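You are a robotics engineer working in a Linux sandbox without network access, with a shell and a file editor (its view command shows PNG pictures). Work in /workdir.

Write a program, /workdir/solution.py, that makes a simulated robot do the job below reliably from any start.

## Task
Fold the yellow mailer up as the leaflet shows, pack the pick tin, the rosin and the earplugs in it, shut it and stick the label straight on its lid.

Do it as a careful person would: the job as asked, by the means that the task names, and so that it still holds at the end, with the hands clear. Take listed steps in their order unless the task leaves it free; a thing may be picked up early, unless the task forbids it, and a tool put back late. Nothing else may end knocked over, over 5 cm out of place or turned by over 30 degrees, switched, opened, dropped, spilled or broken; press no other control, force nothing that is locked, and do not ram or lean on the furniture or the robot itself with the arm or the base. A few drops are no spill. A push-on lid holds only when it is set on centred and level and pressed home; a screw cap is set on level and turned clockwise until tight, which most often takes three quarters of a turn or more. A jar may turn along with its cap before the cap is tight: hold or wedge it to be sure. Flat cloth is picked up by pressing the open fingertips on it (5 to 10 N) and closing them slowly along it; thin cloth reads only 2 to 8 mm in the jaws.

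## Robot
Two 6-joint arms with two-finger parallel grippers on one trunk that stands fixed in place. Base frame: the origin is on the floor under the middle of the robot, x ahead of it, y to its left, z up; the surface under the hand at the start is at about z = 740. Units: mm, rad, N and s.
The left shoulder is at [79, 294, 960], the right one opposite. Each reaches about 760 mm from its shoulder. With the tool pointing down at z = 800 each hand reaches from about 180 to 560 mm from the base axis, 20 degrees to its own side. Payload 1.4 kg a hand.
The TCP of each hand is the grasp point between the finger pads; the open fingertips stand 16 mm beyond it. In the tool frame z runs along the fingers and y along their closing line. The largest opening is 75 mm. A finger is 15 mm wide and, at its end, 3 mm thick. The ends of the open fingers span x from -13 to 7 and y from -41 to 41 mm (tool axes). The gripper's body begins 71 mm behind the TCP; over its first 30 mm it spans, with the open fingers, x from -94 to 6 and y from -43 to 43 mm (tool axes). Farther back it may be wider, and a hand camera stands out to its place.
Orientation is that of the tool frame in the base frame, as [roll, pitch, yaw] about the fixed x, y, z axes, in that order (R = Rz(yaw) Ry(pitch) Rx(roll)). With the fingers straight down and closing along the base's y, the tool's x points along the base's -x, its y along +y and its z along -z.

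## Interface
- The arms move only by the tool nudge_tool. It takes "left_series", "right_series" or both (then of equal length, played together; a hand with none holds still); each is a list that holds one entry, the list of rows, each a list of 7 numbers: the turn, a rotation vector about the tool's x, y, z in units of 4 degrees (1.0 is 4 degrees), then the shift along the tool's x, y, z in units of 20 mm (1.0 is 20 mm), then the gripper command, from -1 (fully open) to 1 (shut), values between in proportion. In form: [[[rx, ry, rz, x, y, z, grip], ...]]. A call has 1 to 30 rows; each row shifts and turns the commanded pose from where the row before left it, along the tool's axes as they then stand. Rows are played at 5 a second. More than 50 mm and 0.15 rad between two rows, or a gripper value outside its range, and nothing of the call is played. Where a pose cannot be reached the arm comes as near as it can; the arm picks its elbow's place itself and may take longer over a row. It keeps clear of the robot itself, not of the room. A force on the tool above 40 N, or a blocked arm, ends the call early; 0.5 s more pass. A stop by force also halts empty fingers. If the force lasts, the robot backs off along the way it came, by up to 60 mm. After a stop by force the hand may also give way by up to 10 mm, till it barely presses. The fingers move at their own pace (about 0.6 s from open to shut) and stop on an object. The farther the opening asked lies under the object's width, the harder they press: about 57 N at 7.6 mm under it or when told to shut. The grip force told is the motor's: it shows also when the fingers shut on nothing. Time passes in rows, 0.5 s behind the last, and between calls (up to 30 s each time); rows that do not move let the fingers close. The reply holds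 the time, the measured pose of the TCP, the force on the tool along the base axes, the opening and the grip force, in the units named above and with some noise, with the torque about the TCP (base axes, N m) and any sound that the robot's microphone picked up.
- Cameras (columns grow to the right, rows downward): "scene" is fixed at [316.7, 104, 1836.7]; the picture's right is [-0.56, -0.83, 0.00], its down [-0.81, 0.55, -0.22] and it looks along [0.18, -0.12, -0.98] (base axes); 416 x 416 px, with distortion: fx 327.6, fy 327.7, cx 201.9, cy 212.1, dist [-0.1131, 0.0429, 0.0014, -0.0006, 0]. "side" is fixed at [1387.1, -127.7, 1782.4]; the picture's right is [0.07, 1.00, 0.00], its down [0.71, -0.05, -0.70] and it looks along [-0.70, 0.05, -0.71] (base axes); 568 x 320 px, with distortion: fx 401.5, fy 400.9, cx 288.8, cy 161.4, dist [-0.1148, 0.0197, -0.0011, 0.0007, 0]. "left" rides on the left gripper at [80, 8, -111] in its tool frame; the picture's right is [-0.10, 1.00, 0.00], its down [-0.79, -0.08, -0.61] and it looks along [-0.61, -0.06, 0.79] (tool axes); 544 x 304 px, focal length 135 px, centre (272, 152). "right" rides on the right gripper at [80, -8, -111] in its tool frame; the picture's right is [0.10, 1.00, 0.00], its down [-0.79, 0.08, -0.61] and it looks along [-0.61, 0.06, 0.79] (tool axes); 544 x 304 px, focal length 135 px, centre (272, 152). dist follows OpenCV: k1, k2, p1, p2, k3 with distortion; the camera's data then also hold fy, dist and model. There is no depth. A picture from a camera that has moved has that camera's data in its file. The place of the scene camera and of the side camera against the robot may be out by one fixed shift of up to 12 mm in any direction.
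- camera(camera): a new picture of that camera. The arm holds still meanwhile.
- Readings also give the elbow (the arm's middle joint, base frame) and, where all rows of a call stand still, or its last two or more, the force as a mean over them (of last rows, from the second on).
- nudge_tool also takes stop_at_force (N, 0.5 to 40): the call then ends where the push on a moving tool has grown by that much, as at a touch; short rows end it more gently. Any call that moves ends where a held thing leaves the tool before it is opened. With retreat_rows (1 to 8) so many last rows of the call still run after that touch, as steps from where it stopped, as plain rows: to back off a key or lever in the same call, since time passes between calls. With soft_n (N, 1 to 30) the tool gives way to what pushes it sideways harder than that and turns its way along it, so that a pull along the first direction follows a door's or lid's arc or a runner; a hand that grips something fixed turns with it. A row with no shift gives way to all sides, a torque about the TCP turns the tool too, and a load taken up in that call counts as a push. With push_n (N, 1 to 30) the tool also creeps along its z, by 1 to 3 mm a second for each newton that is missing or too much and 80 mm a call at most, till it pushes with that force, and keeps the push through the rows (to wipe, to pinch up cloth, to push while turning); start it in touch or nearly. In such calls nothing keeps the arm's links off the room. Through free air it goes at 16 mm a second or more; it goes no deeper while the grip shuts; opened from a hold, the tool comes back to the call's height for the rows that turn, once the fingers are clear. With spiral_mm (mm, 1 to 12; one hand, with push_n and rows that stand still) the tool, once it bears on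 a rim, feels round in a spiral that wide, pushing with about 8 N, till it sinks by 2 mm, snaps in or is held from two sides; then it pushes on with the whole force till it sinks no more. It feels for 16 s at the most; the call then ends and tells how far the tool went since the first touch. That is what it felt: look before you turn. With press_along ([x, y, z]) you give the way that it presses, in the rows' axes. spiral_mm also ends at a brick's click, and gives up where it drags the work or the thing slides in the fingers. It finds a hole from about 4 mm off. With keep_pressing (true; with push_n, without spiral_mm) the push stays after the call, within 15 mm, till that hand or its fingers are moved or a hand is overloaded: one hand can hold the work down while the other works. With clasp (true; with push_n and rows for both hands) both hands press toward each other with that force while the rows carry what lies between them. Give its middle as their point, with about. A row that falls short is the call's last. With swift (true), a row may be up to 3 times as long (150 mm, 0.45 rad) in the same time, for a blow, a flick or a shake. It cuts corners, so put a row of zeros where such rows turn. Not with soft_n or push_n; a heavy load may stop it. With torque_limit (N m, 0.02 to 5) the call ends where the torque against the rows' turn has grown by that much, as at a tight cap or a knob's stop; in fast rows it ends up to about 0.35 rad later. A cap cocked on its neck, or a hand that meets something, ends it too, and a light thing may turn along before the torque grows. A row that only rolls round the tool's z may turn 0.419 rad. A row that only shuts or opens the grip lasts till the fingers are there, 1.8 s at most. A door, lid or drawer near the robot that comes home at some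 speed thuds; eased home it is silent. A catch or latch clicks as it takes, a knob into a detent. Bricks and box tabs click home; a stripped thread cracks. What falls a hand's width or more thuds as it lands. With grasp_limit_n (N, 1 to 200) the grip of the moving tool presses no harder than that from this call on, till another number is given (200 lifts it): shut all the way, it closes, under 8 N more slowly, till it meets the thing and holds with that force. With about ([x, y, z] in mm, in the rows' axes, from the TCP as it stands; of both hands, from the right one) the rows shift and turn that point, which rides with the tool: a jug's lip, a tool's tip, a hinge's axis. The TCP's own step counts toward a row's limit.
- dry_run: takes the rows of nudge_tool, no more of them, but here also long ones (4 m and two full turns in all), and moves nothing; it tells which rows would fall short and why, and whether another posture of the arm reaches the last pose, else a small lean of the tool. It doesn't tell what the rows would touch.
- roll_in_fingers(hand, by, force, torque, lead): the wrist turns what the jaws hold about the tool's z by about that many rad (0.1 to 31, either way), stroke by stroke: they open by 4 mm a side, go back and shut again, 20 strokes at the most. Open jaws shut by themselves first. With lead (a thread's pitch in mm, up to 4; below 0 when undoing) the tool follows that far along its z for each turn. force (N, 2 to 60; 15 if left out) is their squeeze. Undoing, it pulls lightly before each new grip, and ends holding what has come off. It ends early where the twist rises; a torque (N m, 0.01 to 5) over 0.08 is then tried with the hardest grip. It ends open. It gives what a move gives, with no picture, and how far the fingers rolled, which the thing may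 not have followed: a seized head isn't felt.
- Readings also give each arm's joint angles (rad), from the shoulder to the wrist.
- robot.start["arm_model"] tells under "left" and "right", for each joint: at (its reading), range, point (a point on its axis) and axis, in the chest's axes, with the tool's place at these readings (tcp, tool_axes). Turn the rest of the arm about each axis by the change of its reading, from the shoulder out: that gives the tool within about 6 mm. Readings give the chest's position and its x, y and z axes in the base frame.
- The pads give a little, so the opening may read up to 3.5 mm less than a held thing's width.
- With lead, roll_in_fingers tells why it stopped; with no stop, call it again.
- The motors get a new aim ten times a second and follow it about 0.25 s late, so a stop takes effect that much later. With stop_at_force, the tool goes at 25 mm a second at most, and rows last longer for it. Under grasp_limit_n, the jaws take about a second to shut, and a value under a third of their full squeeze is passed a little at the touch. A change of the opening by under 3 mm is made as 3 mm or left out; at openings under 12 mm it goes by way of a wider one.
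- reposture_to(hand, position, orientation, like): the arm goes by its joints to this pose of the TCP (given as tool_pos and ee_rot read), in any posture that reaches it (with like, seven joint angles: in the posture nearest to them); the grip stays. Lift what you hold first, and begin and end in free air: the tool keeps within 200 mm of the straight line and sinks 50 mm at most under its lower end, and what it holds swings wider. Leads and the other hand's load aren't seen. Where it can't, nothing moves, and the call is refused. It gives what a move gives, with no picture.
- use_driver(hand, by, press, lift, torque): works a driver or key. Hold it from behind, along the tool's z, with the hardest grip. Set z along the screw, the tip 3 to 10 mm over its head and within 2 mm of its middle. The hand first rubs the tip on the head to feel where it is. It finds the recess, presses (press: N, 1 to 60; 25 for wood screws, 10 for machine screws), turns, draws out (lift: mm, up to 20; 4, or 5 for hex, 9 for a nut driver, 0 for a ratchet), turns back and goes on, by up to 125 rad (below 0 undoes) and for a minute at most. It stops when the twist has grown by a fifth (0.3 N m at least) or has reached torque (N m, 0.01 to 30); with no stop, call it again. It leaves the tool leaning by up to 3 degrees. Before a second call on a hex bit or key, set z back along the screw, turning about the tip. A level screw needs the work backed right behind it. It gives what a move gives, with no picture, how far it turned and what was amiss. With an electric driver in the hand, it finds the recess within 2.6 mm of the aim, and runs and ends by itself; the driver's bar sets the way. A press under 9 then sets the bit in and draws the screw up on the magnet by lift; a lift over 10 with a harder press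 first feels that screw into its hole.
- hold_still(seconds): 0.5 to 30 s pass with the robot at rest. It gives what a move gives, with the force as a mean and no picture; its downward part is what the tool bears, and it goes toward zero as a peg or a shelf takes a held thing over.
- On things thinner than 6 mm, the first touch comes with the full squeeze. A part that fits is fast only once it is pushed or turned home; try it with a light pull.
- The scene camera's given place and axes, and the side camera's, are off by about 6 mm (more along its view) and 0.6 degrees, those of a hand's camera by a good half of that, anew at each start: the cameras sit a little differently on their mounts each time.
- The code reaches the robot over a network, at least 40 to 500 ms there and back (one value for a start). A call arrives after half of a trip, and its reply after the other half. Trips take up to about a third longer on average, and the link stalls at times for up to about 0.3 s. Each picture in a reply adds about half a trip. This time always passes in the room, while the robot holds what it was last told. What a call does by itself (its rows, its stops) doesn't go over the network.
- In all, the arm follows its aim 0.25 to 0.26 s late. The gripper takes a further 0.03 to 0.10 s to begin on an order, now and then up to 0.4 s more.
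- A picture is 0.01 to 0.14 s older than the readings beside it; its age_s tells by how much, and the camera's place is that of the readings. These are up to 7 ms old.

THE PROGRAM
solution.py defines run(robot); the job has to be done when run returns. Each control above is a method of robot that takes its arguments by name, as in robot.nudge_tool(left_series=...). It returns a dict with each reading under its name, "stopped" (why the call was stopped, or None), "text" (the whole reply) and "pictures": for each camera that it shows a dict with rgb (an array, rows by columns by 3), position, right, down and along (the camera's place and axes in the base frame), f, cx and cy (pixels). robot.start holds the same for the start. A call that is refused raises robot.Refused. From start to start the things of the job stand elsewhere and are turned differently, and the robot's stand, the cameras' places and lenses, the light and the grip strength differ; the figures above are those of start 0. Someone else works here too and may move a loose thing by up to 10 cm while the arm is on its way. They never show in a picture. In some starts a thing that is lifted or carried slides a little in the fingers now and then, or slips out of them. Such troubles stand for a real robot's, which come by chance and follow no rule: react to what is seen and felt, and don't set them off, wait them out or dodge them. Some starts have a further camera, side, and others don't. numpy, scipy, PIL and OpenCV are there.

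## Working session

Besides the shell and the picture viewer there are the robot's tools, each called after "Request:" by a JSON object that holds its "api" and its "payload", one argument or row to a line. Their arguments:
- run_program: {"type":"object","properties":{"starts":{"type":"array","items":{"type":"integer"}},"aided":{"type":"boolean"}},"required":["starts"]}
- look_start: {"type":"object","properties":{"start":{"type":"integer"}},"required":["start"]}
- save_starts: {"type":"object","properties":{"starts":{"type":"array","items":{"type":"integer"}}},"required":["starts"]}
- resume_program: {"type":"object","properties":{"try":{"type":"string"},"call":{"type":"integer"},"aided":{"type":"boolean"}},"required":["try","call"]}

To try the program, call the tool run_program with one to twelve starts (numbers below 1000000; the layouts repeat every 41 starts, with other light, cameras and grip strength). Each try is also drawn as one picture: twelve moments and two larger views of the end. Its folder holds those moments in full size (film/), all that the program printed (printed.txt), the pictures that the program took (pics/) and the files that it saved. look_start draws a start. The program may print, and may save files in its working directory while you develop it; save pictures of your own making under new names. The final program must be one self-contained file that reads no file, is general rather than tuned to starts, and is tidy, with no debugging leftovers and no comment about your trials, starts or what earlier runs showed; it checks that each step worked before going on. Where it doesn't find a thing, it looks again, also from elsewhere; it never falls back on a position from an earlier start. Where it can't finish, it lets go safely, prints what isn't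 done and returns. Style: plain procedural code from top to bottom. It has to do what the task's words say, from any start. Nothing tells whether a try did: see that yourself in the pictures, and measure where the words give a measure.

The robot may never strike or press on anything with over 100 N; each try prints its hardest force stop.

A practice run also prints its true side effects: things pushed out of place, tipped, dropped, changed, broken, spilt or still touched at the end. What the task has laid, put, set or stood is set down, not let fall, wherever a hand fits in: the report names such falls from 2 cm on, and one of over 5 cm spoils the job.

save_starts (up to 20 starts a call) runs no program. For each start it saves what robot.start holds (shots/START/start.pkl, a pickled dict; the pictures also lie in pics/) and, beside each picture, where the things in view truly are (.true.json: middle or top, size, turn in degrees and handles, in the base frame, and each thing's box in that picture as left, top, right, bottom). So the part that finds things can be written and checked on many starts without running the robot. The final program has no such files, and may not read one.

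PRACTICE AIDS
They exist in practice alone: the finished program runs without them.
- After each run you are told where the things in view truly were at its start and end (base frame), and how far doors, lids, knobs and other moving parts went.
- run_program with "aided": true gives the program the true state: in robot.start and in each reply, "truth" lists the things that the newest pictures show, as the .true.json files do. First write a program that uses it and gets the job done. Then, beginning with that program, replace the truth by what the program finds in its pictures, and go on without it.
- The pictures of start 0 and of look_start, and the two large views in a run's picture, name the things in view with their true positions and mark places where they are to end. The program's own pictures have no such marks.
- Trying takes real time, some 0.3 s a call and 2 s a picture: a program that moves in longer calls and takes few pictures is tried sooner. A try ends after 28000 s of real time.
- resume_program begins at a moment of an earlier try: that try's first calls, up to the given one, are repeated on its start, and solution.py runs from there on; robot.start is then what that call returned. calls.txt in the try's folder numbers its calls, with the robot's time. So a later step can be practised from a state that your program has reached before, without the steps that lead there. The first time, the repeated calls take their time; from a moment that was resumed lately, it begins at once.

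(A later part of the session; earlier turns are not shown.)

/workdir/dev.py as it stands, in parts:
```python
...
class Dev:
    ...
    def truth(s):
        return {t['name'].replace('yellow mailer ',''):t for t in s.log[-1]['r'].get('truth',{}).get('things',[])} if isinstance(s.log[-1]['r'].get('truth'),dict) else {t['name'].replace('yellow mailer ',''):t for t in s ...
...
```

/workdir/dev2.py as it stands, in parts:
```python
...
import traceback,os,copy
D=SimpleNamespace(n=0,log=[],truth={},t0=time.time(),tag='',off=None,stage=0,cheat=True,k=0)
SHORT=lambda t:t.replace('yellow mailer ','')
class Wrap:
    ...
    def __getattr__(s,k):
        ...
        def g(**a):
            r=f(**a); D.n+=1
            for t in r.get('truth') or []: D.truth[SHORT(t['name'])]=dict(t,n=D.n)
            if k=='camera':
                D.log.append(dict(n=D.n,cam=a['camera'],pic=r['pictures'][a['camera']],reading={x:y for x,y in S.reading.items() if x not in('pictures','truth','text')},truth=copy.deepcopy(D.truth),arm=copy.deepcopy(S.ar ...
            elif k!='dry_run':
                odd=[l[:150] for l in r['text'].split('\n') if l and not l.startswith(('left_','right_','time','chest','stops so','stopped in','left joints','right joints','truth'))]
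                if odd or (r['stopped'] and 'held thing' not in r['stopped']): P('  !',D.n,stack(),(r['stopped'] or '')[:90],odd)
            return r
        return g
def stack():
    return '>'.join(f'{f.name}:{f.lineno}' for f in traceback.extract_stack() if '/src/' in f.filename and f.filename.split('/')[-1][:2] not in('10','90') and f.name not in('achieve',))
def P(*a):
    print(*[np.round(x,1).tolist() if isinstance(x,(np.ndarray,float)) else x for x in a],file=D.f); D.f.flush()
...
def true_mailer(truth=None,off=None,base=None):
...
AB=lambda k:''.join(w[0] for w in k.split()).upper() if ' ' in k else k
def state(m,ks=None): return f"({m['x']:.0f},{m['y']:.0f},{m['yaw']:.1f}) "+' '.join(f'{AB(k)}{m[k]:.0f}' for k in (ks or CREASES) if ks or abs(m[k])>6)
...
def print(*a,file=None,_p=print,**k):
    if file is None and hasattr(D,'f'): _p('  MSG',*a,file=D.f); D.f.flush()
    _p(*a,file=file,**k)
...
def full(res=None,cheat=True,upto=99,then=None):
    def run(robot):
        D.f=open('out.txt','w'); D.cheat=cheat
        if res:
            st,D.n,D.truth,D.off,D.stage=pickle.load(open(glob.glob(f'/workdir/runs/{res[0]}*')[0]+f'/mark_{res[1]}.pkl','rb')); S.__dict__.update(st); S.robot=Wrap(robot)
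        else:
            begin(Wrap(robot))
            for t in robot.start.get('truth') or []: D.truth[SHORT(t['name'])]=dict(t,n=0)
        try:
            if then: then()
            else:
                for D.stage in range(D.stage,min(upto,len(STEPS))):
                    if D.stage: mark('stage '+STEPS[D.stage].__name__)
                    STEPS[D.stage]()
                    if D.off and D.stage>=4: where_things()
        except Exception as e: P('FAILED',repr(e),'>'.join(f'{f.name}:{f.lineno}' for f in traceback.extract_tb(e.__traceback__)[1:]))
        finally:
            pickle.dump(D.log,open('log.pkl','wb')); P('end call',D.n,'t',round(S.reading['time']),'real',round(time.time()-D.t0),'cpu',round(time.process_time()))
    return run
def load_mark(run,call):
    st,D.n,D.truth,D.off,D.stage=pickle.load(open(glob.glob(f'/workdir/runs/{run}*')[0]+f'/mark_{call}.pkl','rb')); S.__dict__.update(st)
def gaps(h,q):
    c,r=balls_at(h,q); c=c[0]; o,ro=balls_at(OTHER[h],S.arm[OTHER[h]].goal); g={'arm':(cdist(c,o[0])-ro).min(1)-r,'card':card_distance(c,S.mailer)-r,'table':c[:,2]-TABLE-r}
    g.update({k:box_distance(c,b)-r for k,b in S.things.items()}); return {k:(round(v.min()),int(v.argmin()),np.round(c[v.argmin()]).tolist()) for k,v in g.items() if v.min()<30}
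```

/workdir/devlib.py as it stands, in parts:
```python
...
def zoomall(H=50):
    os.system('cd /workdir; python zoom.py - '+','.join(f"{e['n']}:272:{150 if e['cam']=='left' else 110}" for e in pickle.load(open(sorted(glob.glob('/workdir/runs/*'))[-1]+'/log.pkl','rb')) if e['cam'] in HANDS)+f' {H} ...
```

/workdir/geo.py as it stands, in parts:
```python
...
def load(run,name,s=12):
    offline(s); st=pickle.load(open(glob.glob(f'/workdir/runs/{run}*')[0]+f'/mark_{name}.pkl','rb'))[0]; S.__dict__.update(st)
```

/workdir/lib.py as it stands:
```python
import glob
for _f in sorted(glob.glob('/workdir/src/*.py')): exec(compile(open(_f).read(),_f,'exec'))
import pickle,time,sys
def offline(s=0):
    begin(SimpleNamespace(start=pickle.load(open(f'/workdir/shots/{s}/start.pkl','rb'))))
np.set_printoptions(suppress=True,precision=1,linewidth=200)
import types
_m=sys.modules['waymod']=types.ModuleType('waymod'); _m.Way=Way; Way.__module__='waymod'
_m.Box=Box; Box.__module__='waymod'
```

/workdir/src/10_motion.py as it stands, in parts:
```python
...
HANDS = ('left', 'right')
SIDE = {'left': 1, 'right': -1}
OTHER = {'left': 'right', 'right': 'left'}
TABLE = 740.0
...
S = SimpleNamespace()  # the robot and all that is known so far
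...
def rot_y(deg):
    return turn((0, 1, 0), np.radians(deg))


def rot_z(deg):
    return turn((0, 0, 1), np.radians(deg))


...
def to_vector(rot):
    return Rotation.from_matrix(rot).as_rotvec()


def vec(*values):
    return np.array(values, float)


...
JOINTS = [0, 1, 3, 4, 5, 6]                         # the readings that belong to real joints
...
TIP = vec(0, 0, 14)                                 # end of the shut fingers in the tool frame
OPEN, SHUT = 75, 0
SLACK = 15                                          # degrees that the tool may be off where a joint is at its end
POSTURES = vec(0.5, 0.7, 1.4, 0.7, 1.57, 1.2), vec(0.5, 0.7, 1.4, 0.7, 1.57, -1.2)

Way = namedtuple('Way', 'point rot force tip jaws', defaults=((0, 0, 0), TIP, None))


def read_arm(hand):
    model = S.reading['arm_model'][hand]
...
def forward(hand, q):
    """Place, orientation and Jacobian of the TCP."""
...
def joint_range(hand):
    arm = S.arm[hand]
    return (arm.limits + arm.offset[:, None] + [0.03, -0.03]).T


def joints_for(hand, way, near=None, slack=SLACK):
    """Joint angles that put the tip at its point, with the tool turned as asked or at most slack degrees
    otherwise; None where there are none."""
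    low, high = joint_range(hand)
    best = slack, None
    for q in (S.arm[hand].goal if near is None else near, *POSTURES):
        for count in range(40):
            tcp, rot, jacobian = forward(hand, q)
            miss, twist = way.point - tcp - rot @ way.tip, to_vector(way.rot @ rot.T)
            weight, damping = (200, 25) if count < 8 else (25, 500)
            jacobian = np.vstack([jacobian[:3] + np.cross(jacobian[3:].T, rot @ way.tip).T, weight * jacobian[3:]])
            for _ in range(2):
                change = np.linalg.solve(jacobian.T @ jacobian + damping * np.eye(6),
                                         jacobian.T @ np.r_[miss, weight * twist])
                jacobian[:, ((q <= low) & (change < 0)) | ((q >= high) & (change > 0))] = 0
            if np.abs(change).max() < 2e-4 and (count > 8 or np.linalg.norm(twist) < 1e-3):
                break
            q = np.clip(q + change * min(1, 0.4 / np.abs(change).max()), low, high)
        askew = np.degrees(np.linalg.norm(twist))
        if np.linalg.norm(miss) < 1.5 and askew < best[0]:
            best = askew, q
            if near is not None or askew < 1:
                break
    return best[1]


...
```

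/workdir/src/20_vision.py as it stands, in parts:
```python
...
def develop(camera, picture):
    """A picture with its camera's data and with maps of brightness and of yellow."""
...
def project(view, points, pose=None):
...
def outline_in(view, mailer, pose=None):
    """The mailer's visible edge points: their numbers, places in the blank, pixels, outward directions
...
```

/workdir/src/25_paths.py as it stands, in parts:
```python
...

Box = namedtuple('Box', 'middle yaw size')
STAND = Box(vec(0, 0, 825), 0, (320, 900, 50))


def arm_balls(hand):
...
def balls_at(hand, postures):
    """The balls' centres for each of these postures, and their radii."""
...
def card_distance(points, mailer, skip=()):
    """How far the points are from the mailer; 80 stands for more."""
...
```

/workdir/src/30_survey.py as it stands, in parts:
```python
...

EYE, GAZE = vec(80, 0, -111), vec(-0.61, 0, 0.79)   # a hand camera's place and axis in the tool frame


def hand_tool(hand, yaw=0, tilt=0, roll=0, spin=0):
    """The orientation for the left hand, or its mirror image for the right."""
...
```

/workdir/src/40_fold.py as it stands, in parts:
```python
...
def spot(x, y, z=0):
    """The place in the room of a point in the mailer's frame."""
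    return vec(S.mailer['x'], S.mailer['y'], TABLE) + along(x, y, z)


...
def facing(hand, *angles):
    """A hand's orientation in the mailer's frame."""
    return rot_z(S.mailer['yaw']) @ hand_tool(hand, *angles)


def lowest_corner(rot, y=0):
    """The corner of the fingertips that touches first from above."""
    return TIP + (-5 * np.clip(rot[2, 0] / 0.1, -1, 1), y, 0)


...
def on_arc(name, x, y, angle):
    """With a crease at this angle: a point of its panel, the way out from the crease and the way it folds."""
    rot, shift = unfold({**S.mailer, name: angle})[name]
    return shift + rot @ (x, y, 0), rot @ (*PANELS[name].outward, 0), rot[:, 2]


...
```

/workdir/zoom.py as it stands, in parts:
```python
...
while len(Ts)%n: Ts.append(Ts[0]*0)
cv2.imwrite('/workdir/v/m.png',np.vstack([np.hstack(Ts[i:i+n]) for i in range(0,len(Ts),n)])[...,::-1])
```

View /workdir/runs/079_start26/film.png

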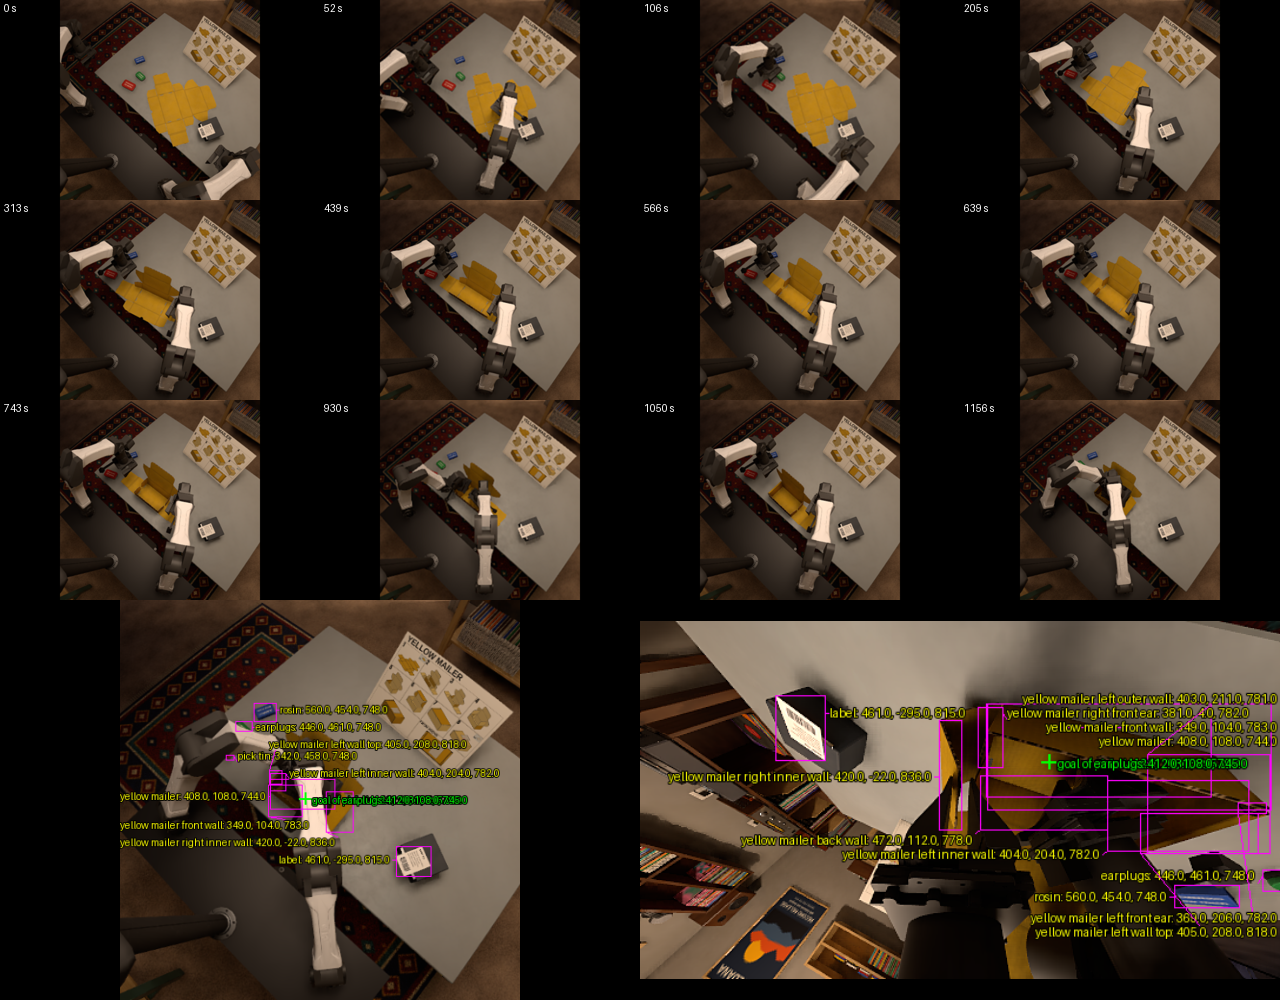

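```bash
cd /workdir; python - <<'E'
s=open('dev2.py').read()
s=s.replace("""            elif k!='dry_run':
""","""            elif k!='dry_run':
                try: D.trace.append(dict(n=D.n,t=r['time'],st=stack(),m=true_mailer() if D.off else None,fresh=[SHORT(t['name']) for t in r.get('truth') or []],tilt=D.truth.get('yellow mailer',{}).get('tilt'),z=D.truth.get('yellow mailer',{}).get('centre',[0,0,0])[2],model=dict(getattr(S,'mailer',{})),things={x:D.truth[x] for x in (*ITEMS,'label') if x in D.truth},
                    **{h:dict(q=np.array(r[h+'_joint angles'])[JOINTS]+S.arm[h].offset,goal=S.arm[h].goal,want=S.arm[h].force,f=r.get(h+'_mean force',r[h+'_contact_force']),o=r[h+'_opening'],g=r[h+'_grip_force']) for h in HANDS}))
                except Exception as e: P('trace',repr(e))
""").replace("D=SimpleNamespace(n=0,log=[]","D=SimpleNamespace(trace=[],n=0,log=[]").replace("pickle.dump(D.log,open('log.pkl','wb'));","pickle.dump(D.log,open('log.pkl','wb')); pickle.dump((D.trace,S.arm),open('trace.pkl','wb'));")
open('dev2.py','w').write(s)
s=open('src/10_motion.py').read()
s=s.replace('''def joints_for(hand, way, near=None, slack=SLACK):
    """Joint angles that put the tip at its point, with the tool turned as asked or at most slack degrees
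    otherwise; None where there are none."""
    low, high = joint_range(hand)
    best = slack, None
''','''def clear_of_stand(way):
    """The way with the tool leaning ahead as far as its camera needs to keep off the robot's stand."""
    lever = way.rot @ (EYE - way.tip)
    eye = way.point + lever
    lack = STAND.size[0] / 2 + 36 - max(0, eye[2] - 885) - eye[0]
    return way._replace(rot=rot_y(np.degrees(max(lack, 0) / max(lever[2], 60))) @ way.rot)


def joints_for(hand, way, near=None, slack=SLACK):
    """Joint angles that put the tip at its point, with the tool turned as asked or at most slack degrees
    otherwise; None where there are none."""
    low, high = joint_range(hand)
    way, best = clear_of_stand(way), (slack, None)
''').replace('''OPEN, SHUT = 75, 0
''','''EYE, GAZE = vec(80, 0, -111), vec(-0.61, 0, 0.79)   # place and axis of the hand's camera in the tool frame
OPEN, SHUT = 75, 0
''').replace('''Way = namedtuple('Way', 'point rot force tip jaws', defaults=((0, 0, 0), TIP, None))
''','''Way = namedtuple('Way', 'point rot force tip jaws', defaults=((0, 0, 0), TIP, None))
Box = namedtuple('Box', 'middle yaw size')
STAND = Box(vec(0, 0, 825), 0, (320, 900, 50))      # the plate that carries the arms
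''')
open('src/10_motion.py','w').write(s)
s=open('src/25_paths.py').read()
s=s.replace('''
Box = namedtuple('Box', 'middle yaw size')
STAND = Box(vec(0, 0, 825), 0, (320, 900, 50))
''','')
open('src/25_paths.py','w').write(s)
s=open('src/30_survey.py').read()
s=s.replace('''EYE, GAZE = vec(80, 0, -111), vec(-0.61, 0, 0.79)   # a hand camera's place and axis in the tool frame


''','')
open('src/30_survey.py','w').write(s)
E
cat > tr.py <<'E'
"""tr.py run a b [creases]: per-call trace (tip in the true mailer's frame, miss to goal, force)"""
exec(open('/workdir/dev2.py').read())
T,S.arm=pickle.load(open(glob.glob(f'/workdir/runs/{sys.argv[1]}*')[0]+'/trace.pkl','rb')); a,b=map(int,sys.argv[2:4]); prev=None
I=lambda v:','.join(str(int(round(x))) for x in v)
for e in T:
    if a<=e['n']<=b:
        m=e['m']; R=rot_z(-m['yaw']); o=vec(m['x'],m['y'],TABLE); out=[str(e['n']),'>'.join(e['st'].split('>')[1:3] or [e['st']])[:30].ljust(30),f"({m['x']:.0f},{m['y']:.0f},{m['yaw']:.0f})"+(f"t{e['tilt']}" if e['tilt'] else '')+(f"z{e['z']-741:.0f}" if e['z']>742 else '')]
        out+=[f'{AB(k)}{m[k]:.0f}' for k in CREASES if (abs(m[k]-prev['m'][k])>1.5 if prev else abs(m[k])>3)]
        for h in HANDS:
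            d=e[h]
            if prev is None or np.abs(d['q']-prev[h]['q']).max()>.002 or abs(d['o']-prev[h]['o'])>1:
                t,r,_=forward(h,d['q']); g,gr,_=forward(h,d['goal']); p=t+r@TIP
                out.append(f"| {h[0]} {I(R@(p-o))} e{I(R@(p-g-gr@TIP))} r{np.degrees(np.linalg.norm(to_vector(r@gr.T))):.0f} F{I(-R@d['f'])} o{d['o']:.0f}")
        print(*out,file=sys.stdout); prev=e
E
cat > /tmp/b.py <<'E'
exec(open('/workdir/dev2.py').read())
def goto(h,w,j): S.arm[h].goal=joints_for(h,w); S.arm[h].opening=j
def ear(mark,hand,wall):
    load_mark('079_start26',mark); print(mark,state(S.mailer),file=sys.stdout)
    o=OTHER[hand]; r=facing(o,-90,30); goto(o,Way(spot(-5,SIDE[o]*38,3),r,tip=lowest_corner(r)),0); S.arm[hand].opening=0; ear=f'{hand} {wall} ear'; m0=dict(S.mailer)
    for angle in (-22,0,20,50,90,148):
        x, first, last = TUCKING[wall]; S.mailer=m0
        point, _, normal = on_arc(ear, x, SIDE[hand] * 140, angle)
        rot = facing(hand, *(vec(*first) + (vec(*last) - first) * np.clip(angle / 145, 0, 1))); w=Way(point-6*normal,rot); q=joints_for(hand,w); S.mailer={**m0,ear:max(angle,0)}
        c,r=balls_at(hand,q); per={n:round((card_distance(c[0],S.mailer,[k for k in PANELS if k!=n])-r).min()) for n in PANELS}
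        print(angle,np.round(q,2),round(np.degrees(np.linalg.norm(to_vector(forward(hand,q)[1].T@rot)))),{k:v for k,v in gaps(hand,q).items() if k!='card'},{k:v for k,v in per.items() if v<12},file=sys.stdout)
ear(310,'right','back'); ear(280,'left','front'); print(np.round(joint_range('right'),2))
load_mark('079_start26',508); o='left'; r=facing(o,-90,30); goto(o,Way(spot(-5,22,3),r,tip=lowest_corner(r)),0); q=S.arm[o].goal; c,r=balls_at(o,q)
print(np.round(q,2),{n:(round(d.min()),d.argmin(),np.round(rot_z(-S.mailer['yaw'])@(c[0,d.argmin()]-spot(0,0)))) for n in PANELS if (d:=card_distance(c[0],S.mailer,[k for k in PANELS if k!=n])-r).min()<15})
E
python /tmp/b.py
```

```text
310 (409,93,2.7) front78 back67 LFE89 LBE83 LW-14
-22 [ 0.2  1.5  0.6  1.1  0.5 -0. ] 0 {'table': (9, 18, [503.0, -42.0, 755.0])} {'right back ear': 8}
0 [ 0.2  1.4  0.8  0.9  0.5 -0. ] 0 {'table': (15, 18, [490.0, -48.0, 761.0])} {'right back ear': -3}
20 [0.2 1.1 1.3 0.5 0.5 0.2] 0 {'table': (20, 18, [476.0, -48.0, 766.0])} {'right back ear': -2}
50 [0.2 0.9 1.7 0.  0.6 0.5] 0 {'table': (27, 18, [458.0, -40.0, 773.0])} {'right back ear': -1}
90 [ 0.3  0.8  2.  -0.5  0.8  0.8] 0 {} {'right back ear': 1}
148 [ 0.5  0.8  2.1 -0.8  1.1  1.1] 0 {'table': (27, 18, [453.0, 22.0, 773.0])} {'front': 0, 'right front ear': -2, 'right back ear': 2}
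280 (399,97,7.7) front84 back67 LBE83 LW-14
-22 [ 0.1  0.3  3.  -0.8  1.  -1.2] 6 {'table': (13, 18, [297.0, 222.0, 759.0])} {}
0 [ 0.   0.3  3.  -0.9  1.  -1.2] 3 {'table': (14, 18, [310.0, 229.0, 760.0])} {'left front ear': -2}
20 [-0.   0.3  3.  -0.8  0.9 -1.2] 0 {'table': (16, 18, [324.0, 230.0, 762.0])} {'left front ear': -1}
50 [-0.   0.3  2.8 -0.5  0.9 -1.2] 0 {'table': (18, 18, [344.0, 224.0, 764.0])} {'left front ear': 0}
90 [ 0.   0.3  2.6 -0.3  0.8 -1.2] 0 {'table': (20, 18, [361.0, 201.0, 766.0])} {'left front ear': 1}
148 [ 0.1  0.4  2.5 -0.1  0.8 -1. ] 0 {'table': (18, 58, [320.0, 306.0, 780.0])} {'front': 3, 'left front ear': -3}
[[-2.6 -1.5  0.1 -1.4  0.  -2. ]
 [ 3.   2.   3.   1.6  3.   2. ]]
[ 0.4  0.6  2.   0.3  1.1 -1.1] {'bottom': (0, np.int64(18), array([-7., 20.,  9.])), 'front': (8, np.int64(51), array([-42.,  60.,  92.])), 'lid': (-24, np.int64(15), array([ 58.,  44., 198.])), 'tuck': (-26, np.int64(15), array([ 58.,  44., 198.])), 'left wing': (12, np.int64(15), array([ 58.,  44., 198.]))}
```

```bash
cd /workdir; cat > /tmp/b.py <<'E'
exec(open('/workdir/dev2.py').read())
load_mark('079_start26',508); m0=dict(S.mailer,**{'left wing':0}); S.arm['left'].opening=0; S.arm['right'].opening=0
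for o,Y,latched in (('left',22,1),('left',38,0),('right',38,0)):
  res=[]
  for yaw,tilt,roll,X in itertools.product((-90,-80,-70,-60,-50),(24,30),(-16,-8,0,8,16),(-15,-5,5,15)):
    out=[]
    for y,myaw in ((0,0),(100,0),(0,4),(100,4),(100,-4)):
        S.mailer=dict(m0,x=400,y=y,yaw=myaw,front=86,back=88)
        if not latched: S.mailer.update({'left outer':0,'left rim':0,'left inner':0})
        r=facing(o,yaw,tilt,roll); q=joints_for(o,Way(spot(X,SIDE[o]*Y,3),r,tip=lowest_corner(r)),slack=2)
        if q is None: out.append(-99); continue
        c,rr=balls_at(o,q); out.append(round((card_distance(c[0],S.mailer,['bottom'])-rr).min()))
        ext=((c[0]-spot(0,0))@rot_z(myaw))[17:,1]*SIDE[o]-rr[17:]
    res.append((min(out),(yaw,tilt,roll,X),out,round(ext.min())))
  print(o,Y,*sorted(res)[::-1][:7],[r for r in res if r[1]==(-90,30,0,-5)],sep='\n  ',file=sys.stdout)
E
python /tmp/b.py
```

```text
left
  22
  (3, (-50, 24, 0, -15), [3, 3, 3, 3, 3], -49)
  (2, (-60, 30, 8, 15), [2, 2, 2, 2, 2], -45)
  (2, (-90, 30, 16, 15), [2, 2, 2, 2, 2], -34)
  (2, (-90, 24, 16, 15), [2, 2, 2, 2, 2], -45)
  (0, (-50, 30, 0, -5), [0, 0, 0, 0, 0], -39)
  (0, (-50, 30, 0, -15), [0, 0, 0, 0, 0], -39)
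  (0, (-70, 24, 8, 5), [2, 2, 2, 2, 0], -51)
  [(-31, (-90, 30, 0, -5), [-19, -29, -16, -26, -31], -34)]
left
  38
  (3, (-50, 24, 0, -15), [3, 3, 3, 3, 3], -33)
  (2, (-60, 30, 8, 15), [2, 2, 2, 2, 2], -29)
  (2, (-90, 30, 16, 15), [2, 2, 2, 2, 2], -18)
  (2, (-90, 24, 16, 15), [2, 2, 2, 2, 2], -29)
  (1, (-50, 24, 8, 5), [1, 1, 1, 1, 1], -44)
  (1, (-60, 24, 8, 5), [1, 1, 1, 1, 1], -40)
  (0, (-50, 30, 8, 15), [0, 0, 0, 0, 0], -34)
  [(-32, (-90, 30, 0, -5), [-21, -30, -17, -28, -32], -18)]
right
  38
  (13, (-90, 24, 0, -5), [13, 13, 13, 13, 13], -29)
  (10, (-90, 30, 0, -5), [10, 10, 10, 10, 10], -18)
  (9, (-80, 30, 8, 15), [9, 9, 9, 9, 9], -22)
  (9, (-80, 24, 0, -5), [9, 9, 9, 9, 9], -30)
  (8, (-90, 30, -8, -15), [8, 8, 8, 8, 8], -18)
  (7, (-90, 24, 8, 15), [7, 7, 7, 7, 7], -29)
  (7, (-90, 24, 8, 5), [7, 7, 7, 7, 7], -29)
  [(10, (-90, 30, 0, -5), [10, 10, 10, 10, 10], -18)]
```

```bash
cd /workdir; cat > /tmp/b.py <<'E'
exec(open('/workdir/dev2.py').read())
load_mark('079_start26',508); m0=dict(S.mailer,**{'left wing':0}); S.arm['left'].opening=0; S.arm['right'].opening=0
o='left'; Y=26; res=[]
for yaw,tilt,roll,X in itertools.product((-100,-90,-75,-60,-45,-30),(15,22,30),(0,6,12,18),(-20,-10,0,10,20)):
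    out=[]
    for y,myaw in ((0,0),(100,-3)):
        S.mailer=dict(m0,x=400,y=y,yaw=myaw,front=86,back=88)
        r=facing(o,yaw,tilt,roll); q=joints_for(o,Way(spot(X,SIDE[o]*Y,3),r,tip=lowest_corner(r)),slack=2)
        if q is None: out.append((-99,-99)); continue
        c,rr=balls_at(o,q); d=card_distance(c[0],S.mailer,['bottom'])-rr; out.append((round(d[:17].min()),round(d[17:].min())))
        ext=((c[0]-spot(0,0))@rot_z(myaw))[17:,1]*SIDE[o]-rr[17:]
    res.append((min(min(a,2*b) for a,b in out),(yaw,tilt,roll,X),out,round(ext.min())))
print(o,Y,*sorted(res)[::-1][:16],sep='\n  ',file=sys.stdout)
E
python /tmp/b.py
```

```text
left
  26
  (8, (-30, 22, 0, -20), [(21, 4), (11, 4)], -44)
  (8, (-100, 15, 18, 20), [(19, 4), (8, 4)], -53)
  (7, (-45, 22, 0, -20), [(17, 4), (7, 4)], -48)
  (7, (-90, 30, 18, 20), [(19, 4), (7, 4)], -30)
  (6, (-30, 30, 0, 0), [(26, 3), (17, 3)], -36)
  (6, (-90, 22, 18, 20), [(20, 3), (9, 3)], -45)
  (6, (-90, 15, 18, 20), [(21, 3), (10, 3)], -57)
  (4, (-30, 30, 18, 20), [(36, 2), (28, 2)], -68)
  (4, (-30, 30, 6, 10), [(26, 2), (17, 2)], -47)
  (4, (-45, 30, 6, 10), [(22, 2), (13, 2)], -45)
  (4, (-45, 30, 0, 0), [(17, 2), (7, 2)], -35)
  (4, (-45, 15, 6, -20), [(14, 2), (5, 2)], -66)
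  (4, (-60, 15, 6, -20), [(18, 2), (8, 2)], -66)
  (4, (-75, 15, 18, 20), [(19, 2), (10, 2)], -66)
  (4, (-75, 15, 6, -20), [(20, 2), (9, 2)], -61)
  (4, (-90, 15, 6, -20), [(20, 2), (9, 2)], -57)
```

```bash
cd /workdir; cat > /tmp/b.py <<'E'
exec(open('/workdir/dev2.py').read())
load_mark('079_start26',508); m0=dict(S.mailer,**{'left wing':0}); S.arm['left'].opening=0; S.arm['right'].opening=0
o='left'; Y=26
for yaw,tilt,roll,X in ((-30,30,0,0),(-30,22,0,-20),(-90,30,18,20),(-30,24,0,-5),(-40,26,0,-5),(-20,20,-8,-5),(0,15,-15,0),(0,20,-20,5)):
        S.mailer=dict(m0,x=400,y=100,yaw=0,front=86,back=88)
        r=facing(o,yaw,tilt,roll); q=joints_for(o,Way(spot(X,SIDE[o]*Y,3),r,tip=lowest_corner(r)),slack=2); c,rr=balls_at(o,q)
        print((yaw,tilt,roll,X),round((((c[0]-spot(0,0)))[17:,1]*SIDE[o]-rr[17:]).min()),{n:(round(d.min()),int(d.argmin()),np.round(c[0,d.argmin()]-spot(0,0)).astype(int).tolist()) for n in CREASES if (d:=card_distance(c[0],S.mailer,[k for k in PANELS if k!=n])-rr).min()<16},file=sys.stdout)
E
python /tmp/b.py
```

```text
(-30, 30, 0, 0) -36 {'front': (3, 51, [-52, 13, 92]), 'lid': (5, 42, [42, 44, 130]), 'left outer': (14, 54, [-15, 77, 92]), 'left rim': (8, 54, [-15, 77, 92]), 'left inner': (8, 54, [-15, 77, 92])}
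(-30, 22, 0, -20) -44 {'front': (4, 51, [-61, 7, 96]), 'lid': (10, 42, [37, 36, 125]), 'tuck': (13, 15, [18, 6, 215]), 'left rim': (16, 54, [-24, 71, 96]), 'left inner': (16, 54, [-24, 71, 96])}
(-90, 30, 18, 20) -30 {'front': (4, 51, [-43, 64, 76]), 'lid': (11, 15, [21, 50, 207]), 'tuck': (9, 15, [21, 50, 207]), 'left rim': (15, 51, [-43, 64, 76]), 'left inner': (15, 51, [-43, 64, 76])}
(-30, 24, 0, -5) -42 {'front': (8, 51, [-49, 8, 95]), 'lid': (-1, 42, [48, 38, 126]), 'tuck': (4, 15, [27, 11, 216]), 'left rim': (14, 54, [-12, 73, 95]), 'left inner': (14, 54, [-12, 73, 95])}
(-40, 26, 0, -5) -42 {'front': (5, 51, [-53, 18, 94]), 'lid': (1, 42, [46, 31, 127]), 'tuck': (6, 15, [25, 21, 216]), 'left front ear': (14, 58, [-100, 106, 82]), 'left rim': (11, 54, [-6, 75, 94]), 'left inner': (11, 54, [-6, 75, 94])}
(-20, 20, -8, -5) -25 {'back': (7, 35, [45, 34, 91]), 'lid': (-13, 37, [62, 31, 103]), 'tuck': (-18, 15, [49, 30, 212]), 'left front ear': (16, 54, [-9, 80, 91]), 'left wing': (15, 42, [59, 59, 117]), 'left outer': (11, 54, [-9, 80, 91]), 'left rim': (5, 54, [-9, 80, 91]), 'left inner': (5, 54, [-9, 80, 91])}
(0, 15, -15, 0) -1 {'back': (-3, 35, [52, 60, 83]), 'lid': (-22, 15, [62, 52, 207]), 'tuck': (-32, 15, [62, 52, 207]), 'left front ear': (6, 54, [-14, 86, 86]), 'left back ear': (11, 46, [34, 90, 98]), 'left wing': (-13, 42, [59, 92, 105]), 'left outer': (3, 54, [-14, 86, 86]), 'left rim': (-3, 54, [-14, 86, 86]), 'left inner': (-3, 54, [-14, 86, 86])}
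(0, 20, -20, 5) 7 {'back': (-1, 35, [50, 68, 84]), 'lid': (-13, 15, [49, 70, 208]), 'tuck': (-19, 15, [49, 70, 208]), 'left front ear': (-4, 54, [-18, 93, 79]), 'left back ear': (5, 46, [29, 99, 95]), 'left wing': (-8, 42, [54, 102, 103]), 'left outer': (-6, 54, [-18, 93, 79]), 'left rim': (-12, 54, [-18, 93, 79]), 'left inner': (-12, 54, [-18, 93, 79])}
```

```bash
cd /workdir; cat > mont.py <<'E'
"""mont.py run sel [t|m|v]: montage; sel = slice of the log or call numbers; overlay: truth, model before, vision"""
exec(open('/workdir/dev2.py').read())
def montage(sel,how='',cols=3,path='/workdir/v/m.png'):
    Ts=[]
    for e in sel:
        S.reading=e['reading']; S.arm=e['arm']; v=develop(e['cam'],e['pic']); im=(255*(e['pic']['rgb']/255)**.75).astype('u1').copy(); M=np.float32([[1,0,0],[0,1,0]])
        if e['cam'] in('side','scene'):
            m=e['mailer'] or dict(x=380,y=0); u=project(v,vec(m['x']+20,m['y'],800)); k=2.2*400/v.focus[0]*np.linalg.norm(v.place-(380,0,800))/1200
            M=np.float32([[k,0,272-k*u[0]],[0,k,152-k*u[1]]]); im=cv2.warpAffine(im,M,(544,304),flags=cv2.INTER_CUBIC)
        if how and e['mailer']:
            m=e['fit'] if how=='v' else true_mailer(e['truth'],e['off'],e['mailer']) if how=='t' else e['mailer']
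            for u in outline_in(v,m)[2]@M[:,:2].T+M[:,2]:
                if 0<=u[0]<543 and 0<=u[1]<303: im[int(round(u[1])),int(round(u[0]))]=(0,0,255)
        cv2.putText(im,f"{e['n']} {e['cam']} {e['tag']}",(3,15),0,.5,(0,255,255)); Ts.append(im)
    n=cols if len(Ts)>4 or len(Ts)==3 else min(2,len(Ts))
    while len(Ts)%n: Ts.append(Ts[0]*0)
    cv2.imwrite(path,np.vstack([np.hstack(Ts[i:i+n]) for i in range(0,len(Ts),n)])[...,::-1])
def load_log(run): return pickle.load(open(sorted(glob.glob(f'/workdir/runs/{run}*'))[0]+'/log.pkl','rb'))
if sys.argv[0].endswith('mont.py'):
    L=load_log(sys.argv[1]); a=sys.argv[2]
    montage(eval('L['+a+']') if ':' in a else [e for e in L if str(e['n']) in a.split(',')],(sys.argv+[''])[3])
E
python mont.py 079_start26 228,229,230,231,232,293,294,295,407,408,409,479,480,481 t; python - <<'E'
exec(open('/workdir/mont.py').read().split("if sys.argv[0]")[0])
L=load_log('079_start26'); print([(e['n'],e['tag'][:12]) for e in L if e['cam']=='scene'])
montage([e for e in L if any(0<=n-e['n']<3 for n in (237,295,409,481))],'t')
E
```

```text
[(2, ''), (125, ''), (139, ''), (155, ''), (180, 'left back ea'), (198, 'back,left ba'), (211, ''), (237, 'right front '), (252, 'front,right '), (265, ''), (280, 'left back ea'), (295, 'left front e'), (310, 'left front e'), (326, 'right back e'), (341, 'right back e'), (356, 'right front '), (369, 'back'), (382, 'front'), (409, 'left outer,l'), (431, 'left outer,l'), (481, 'left outer,l'), (508, 'left outer,l'), (534, 'right outer,'), (548, ''), (566, 'right outer,'), (580, '')]
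```

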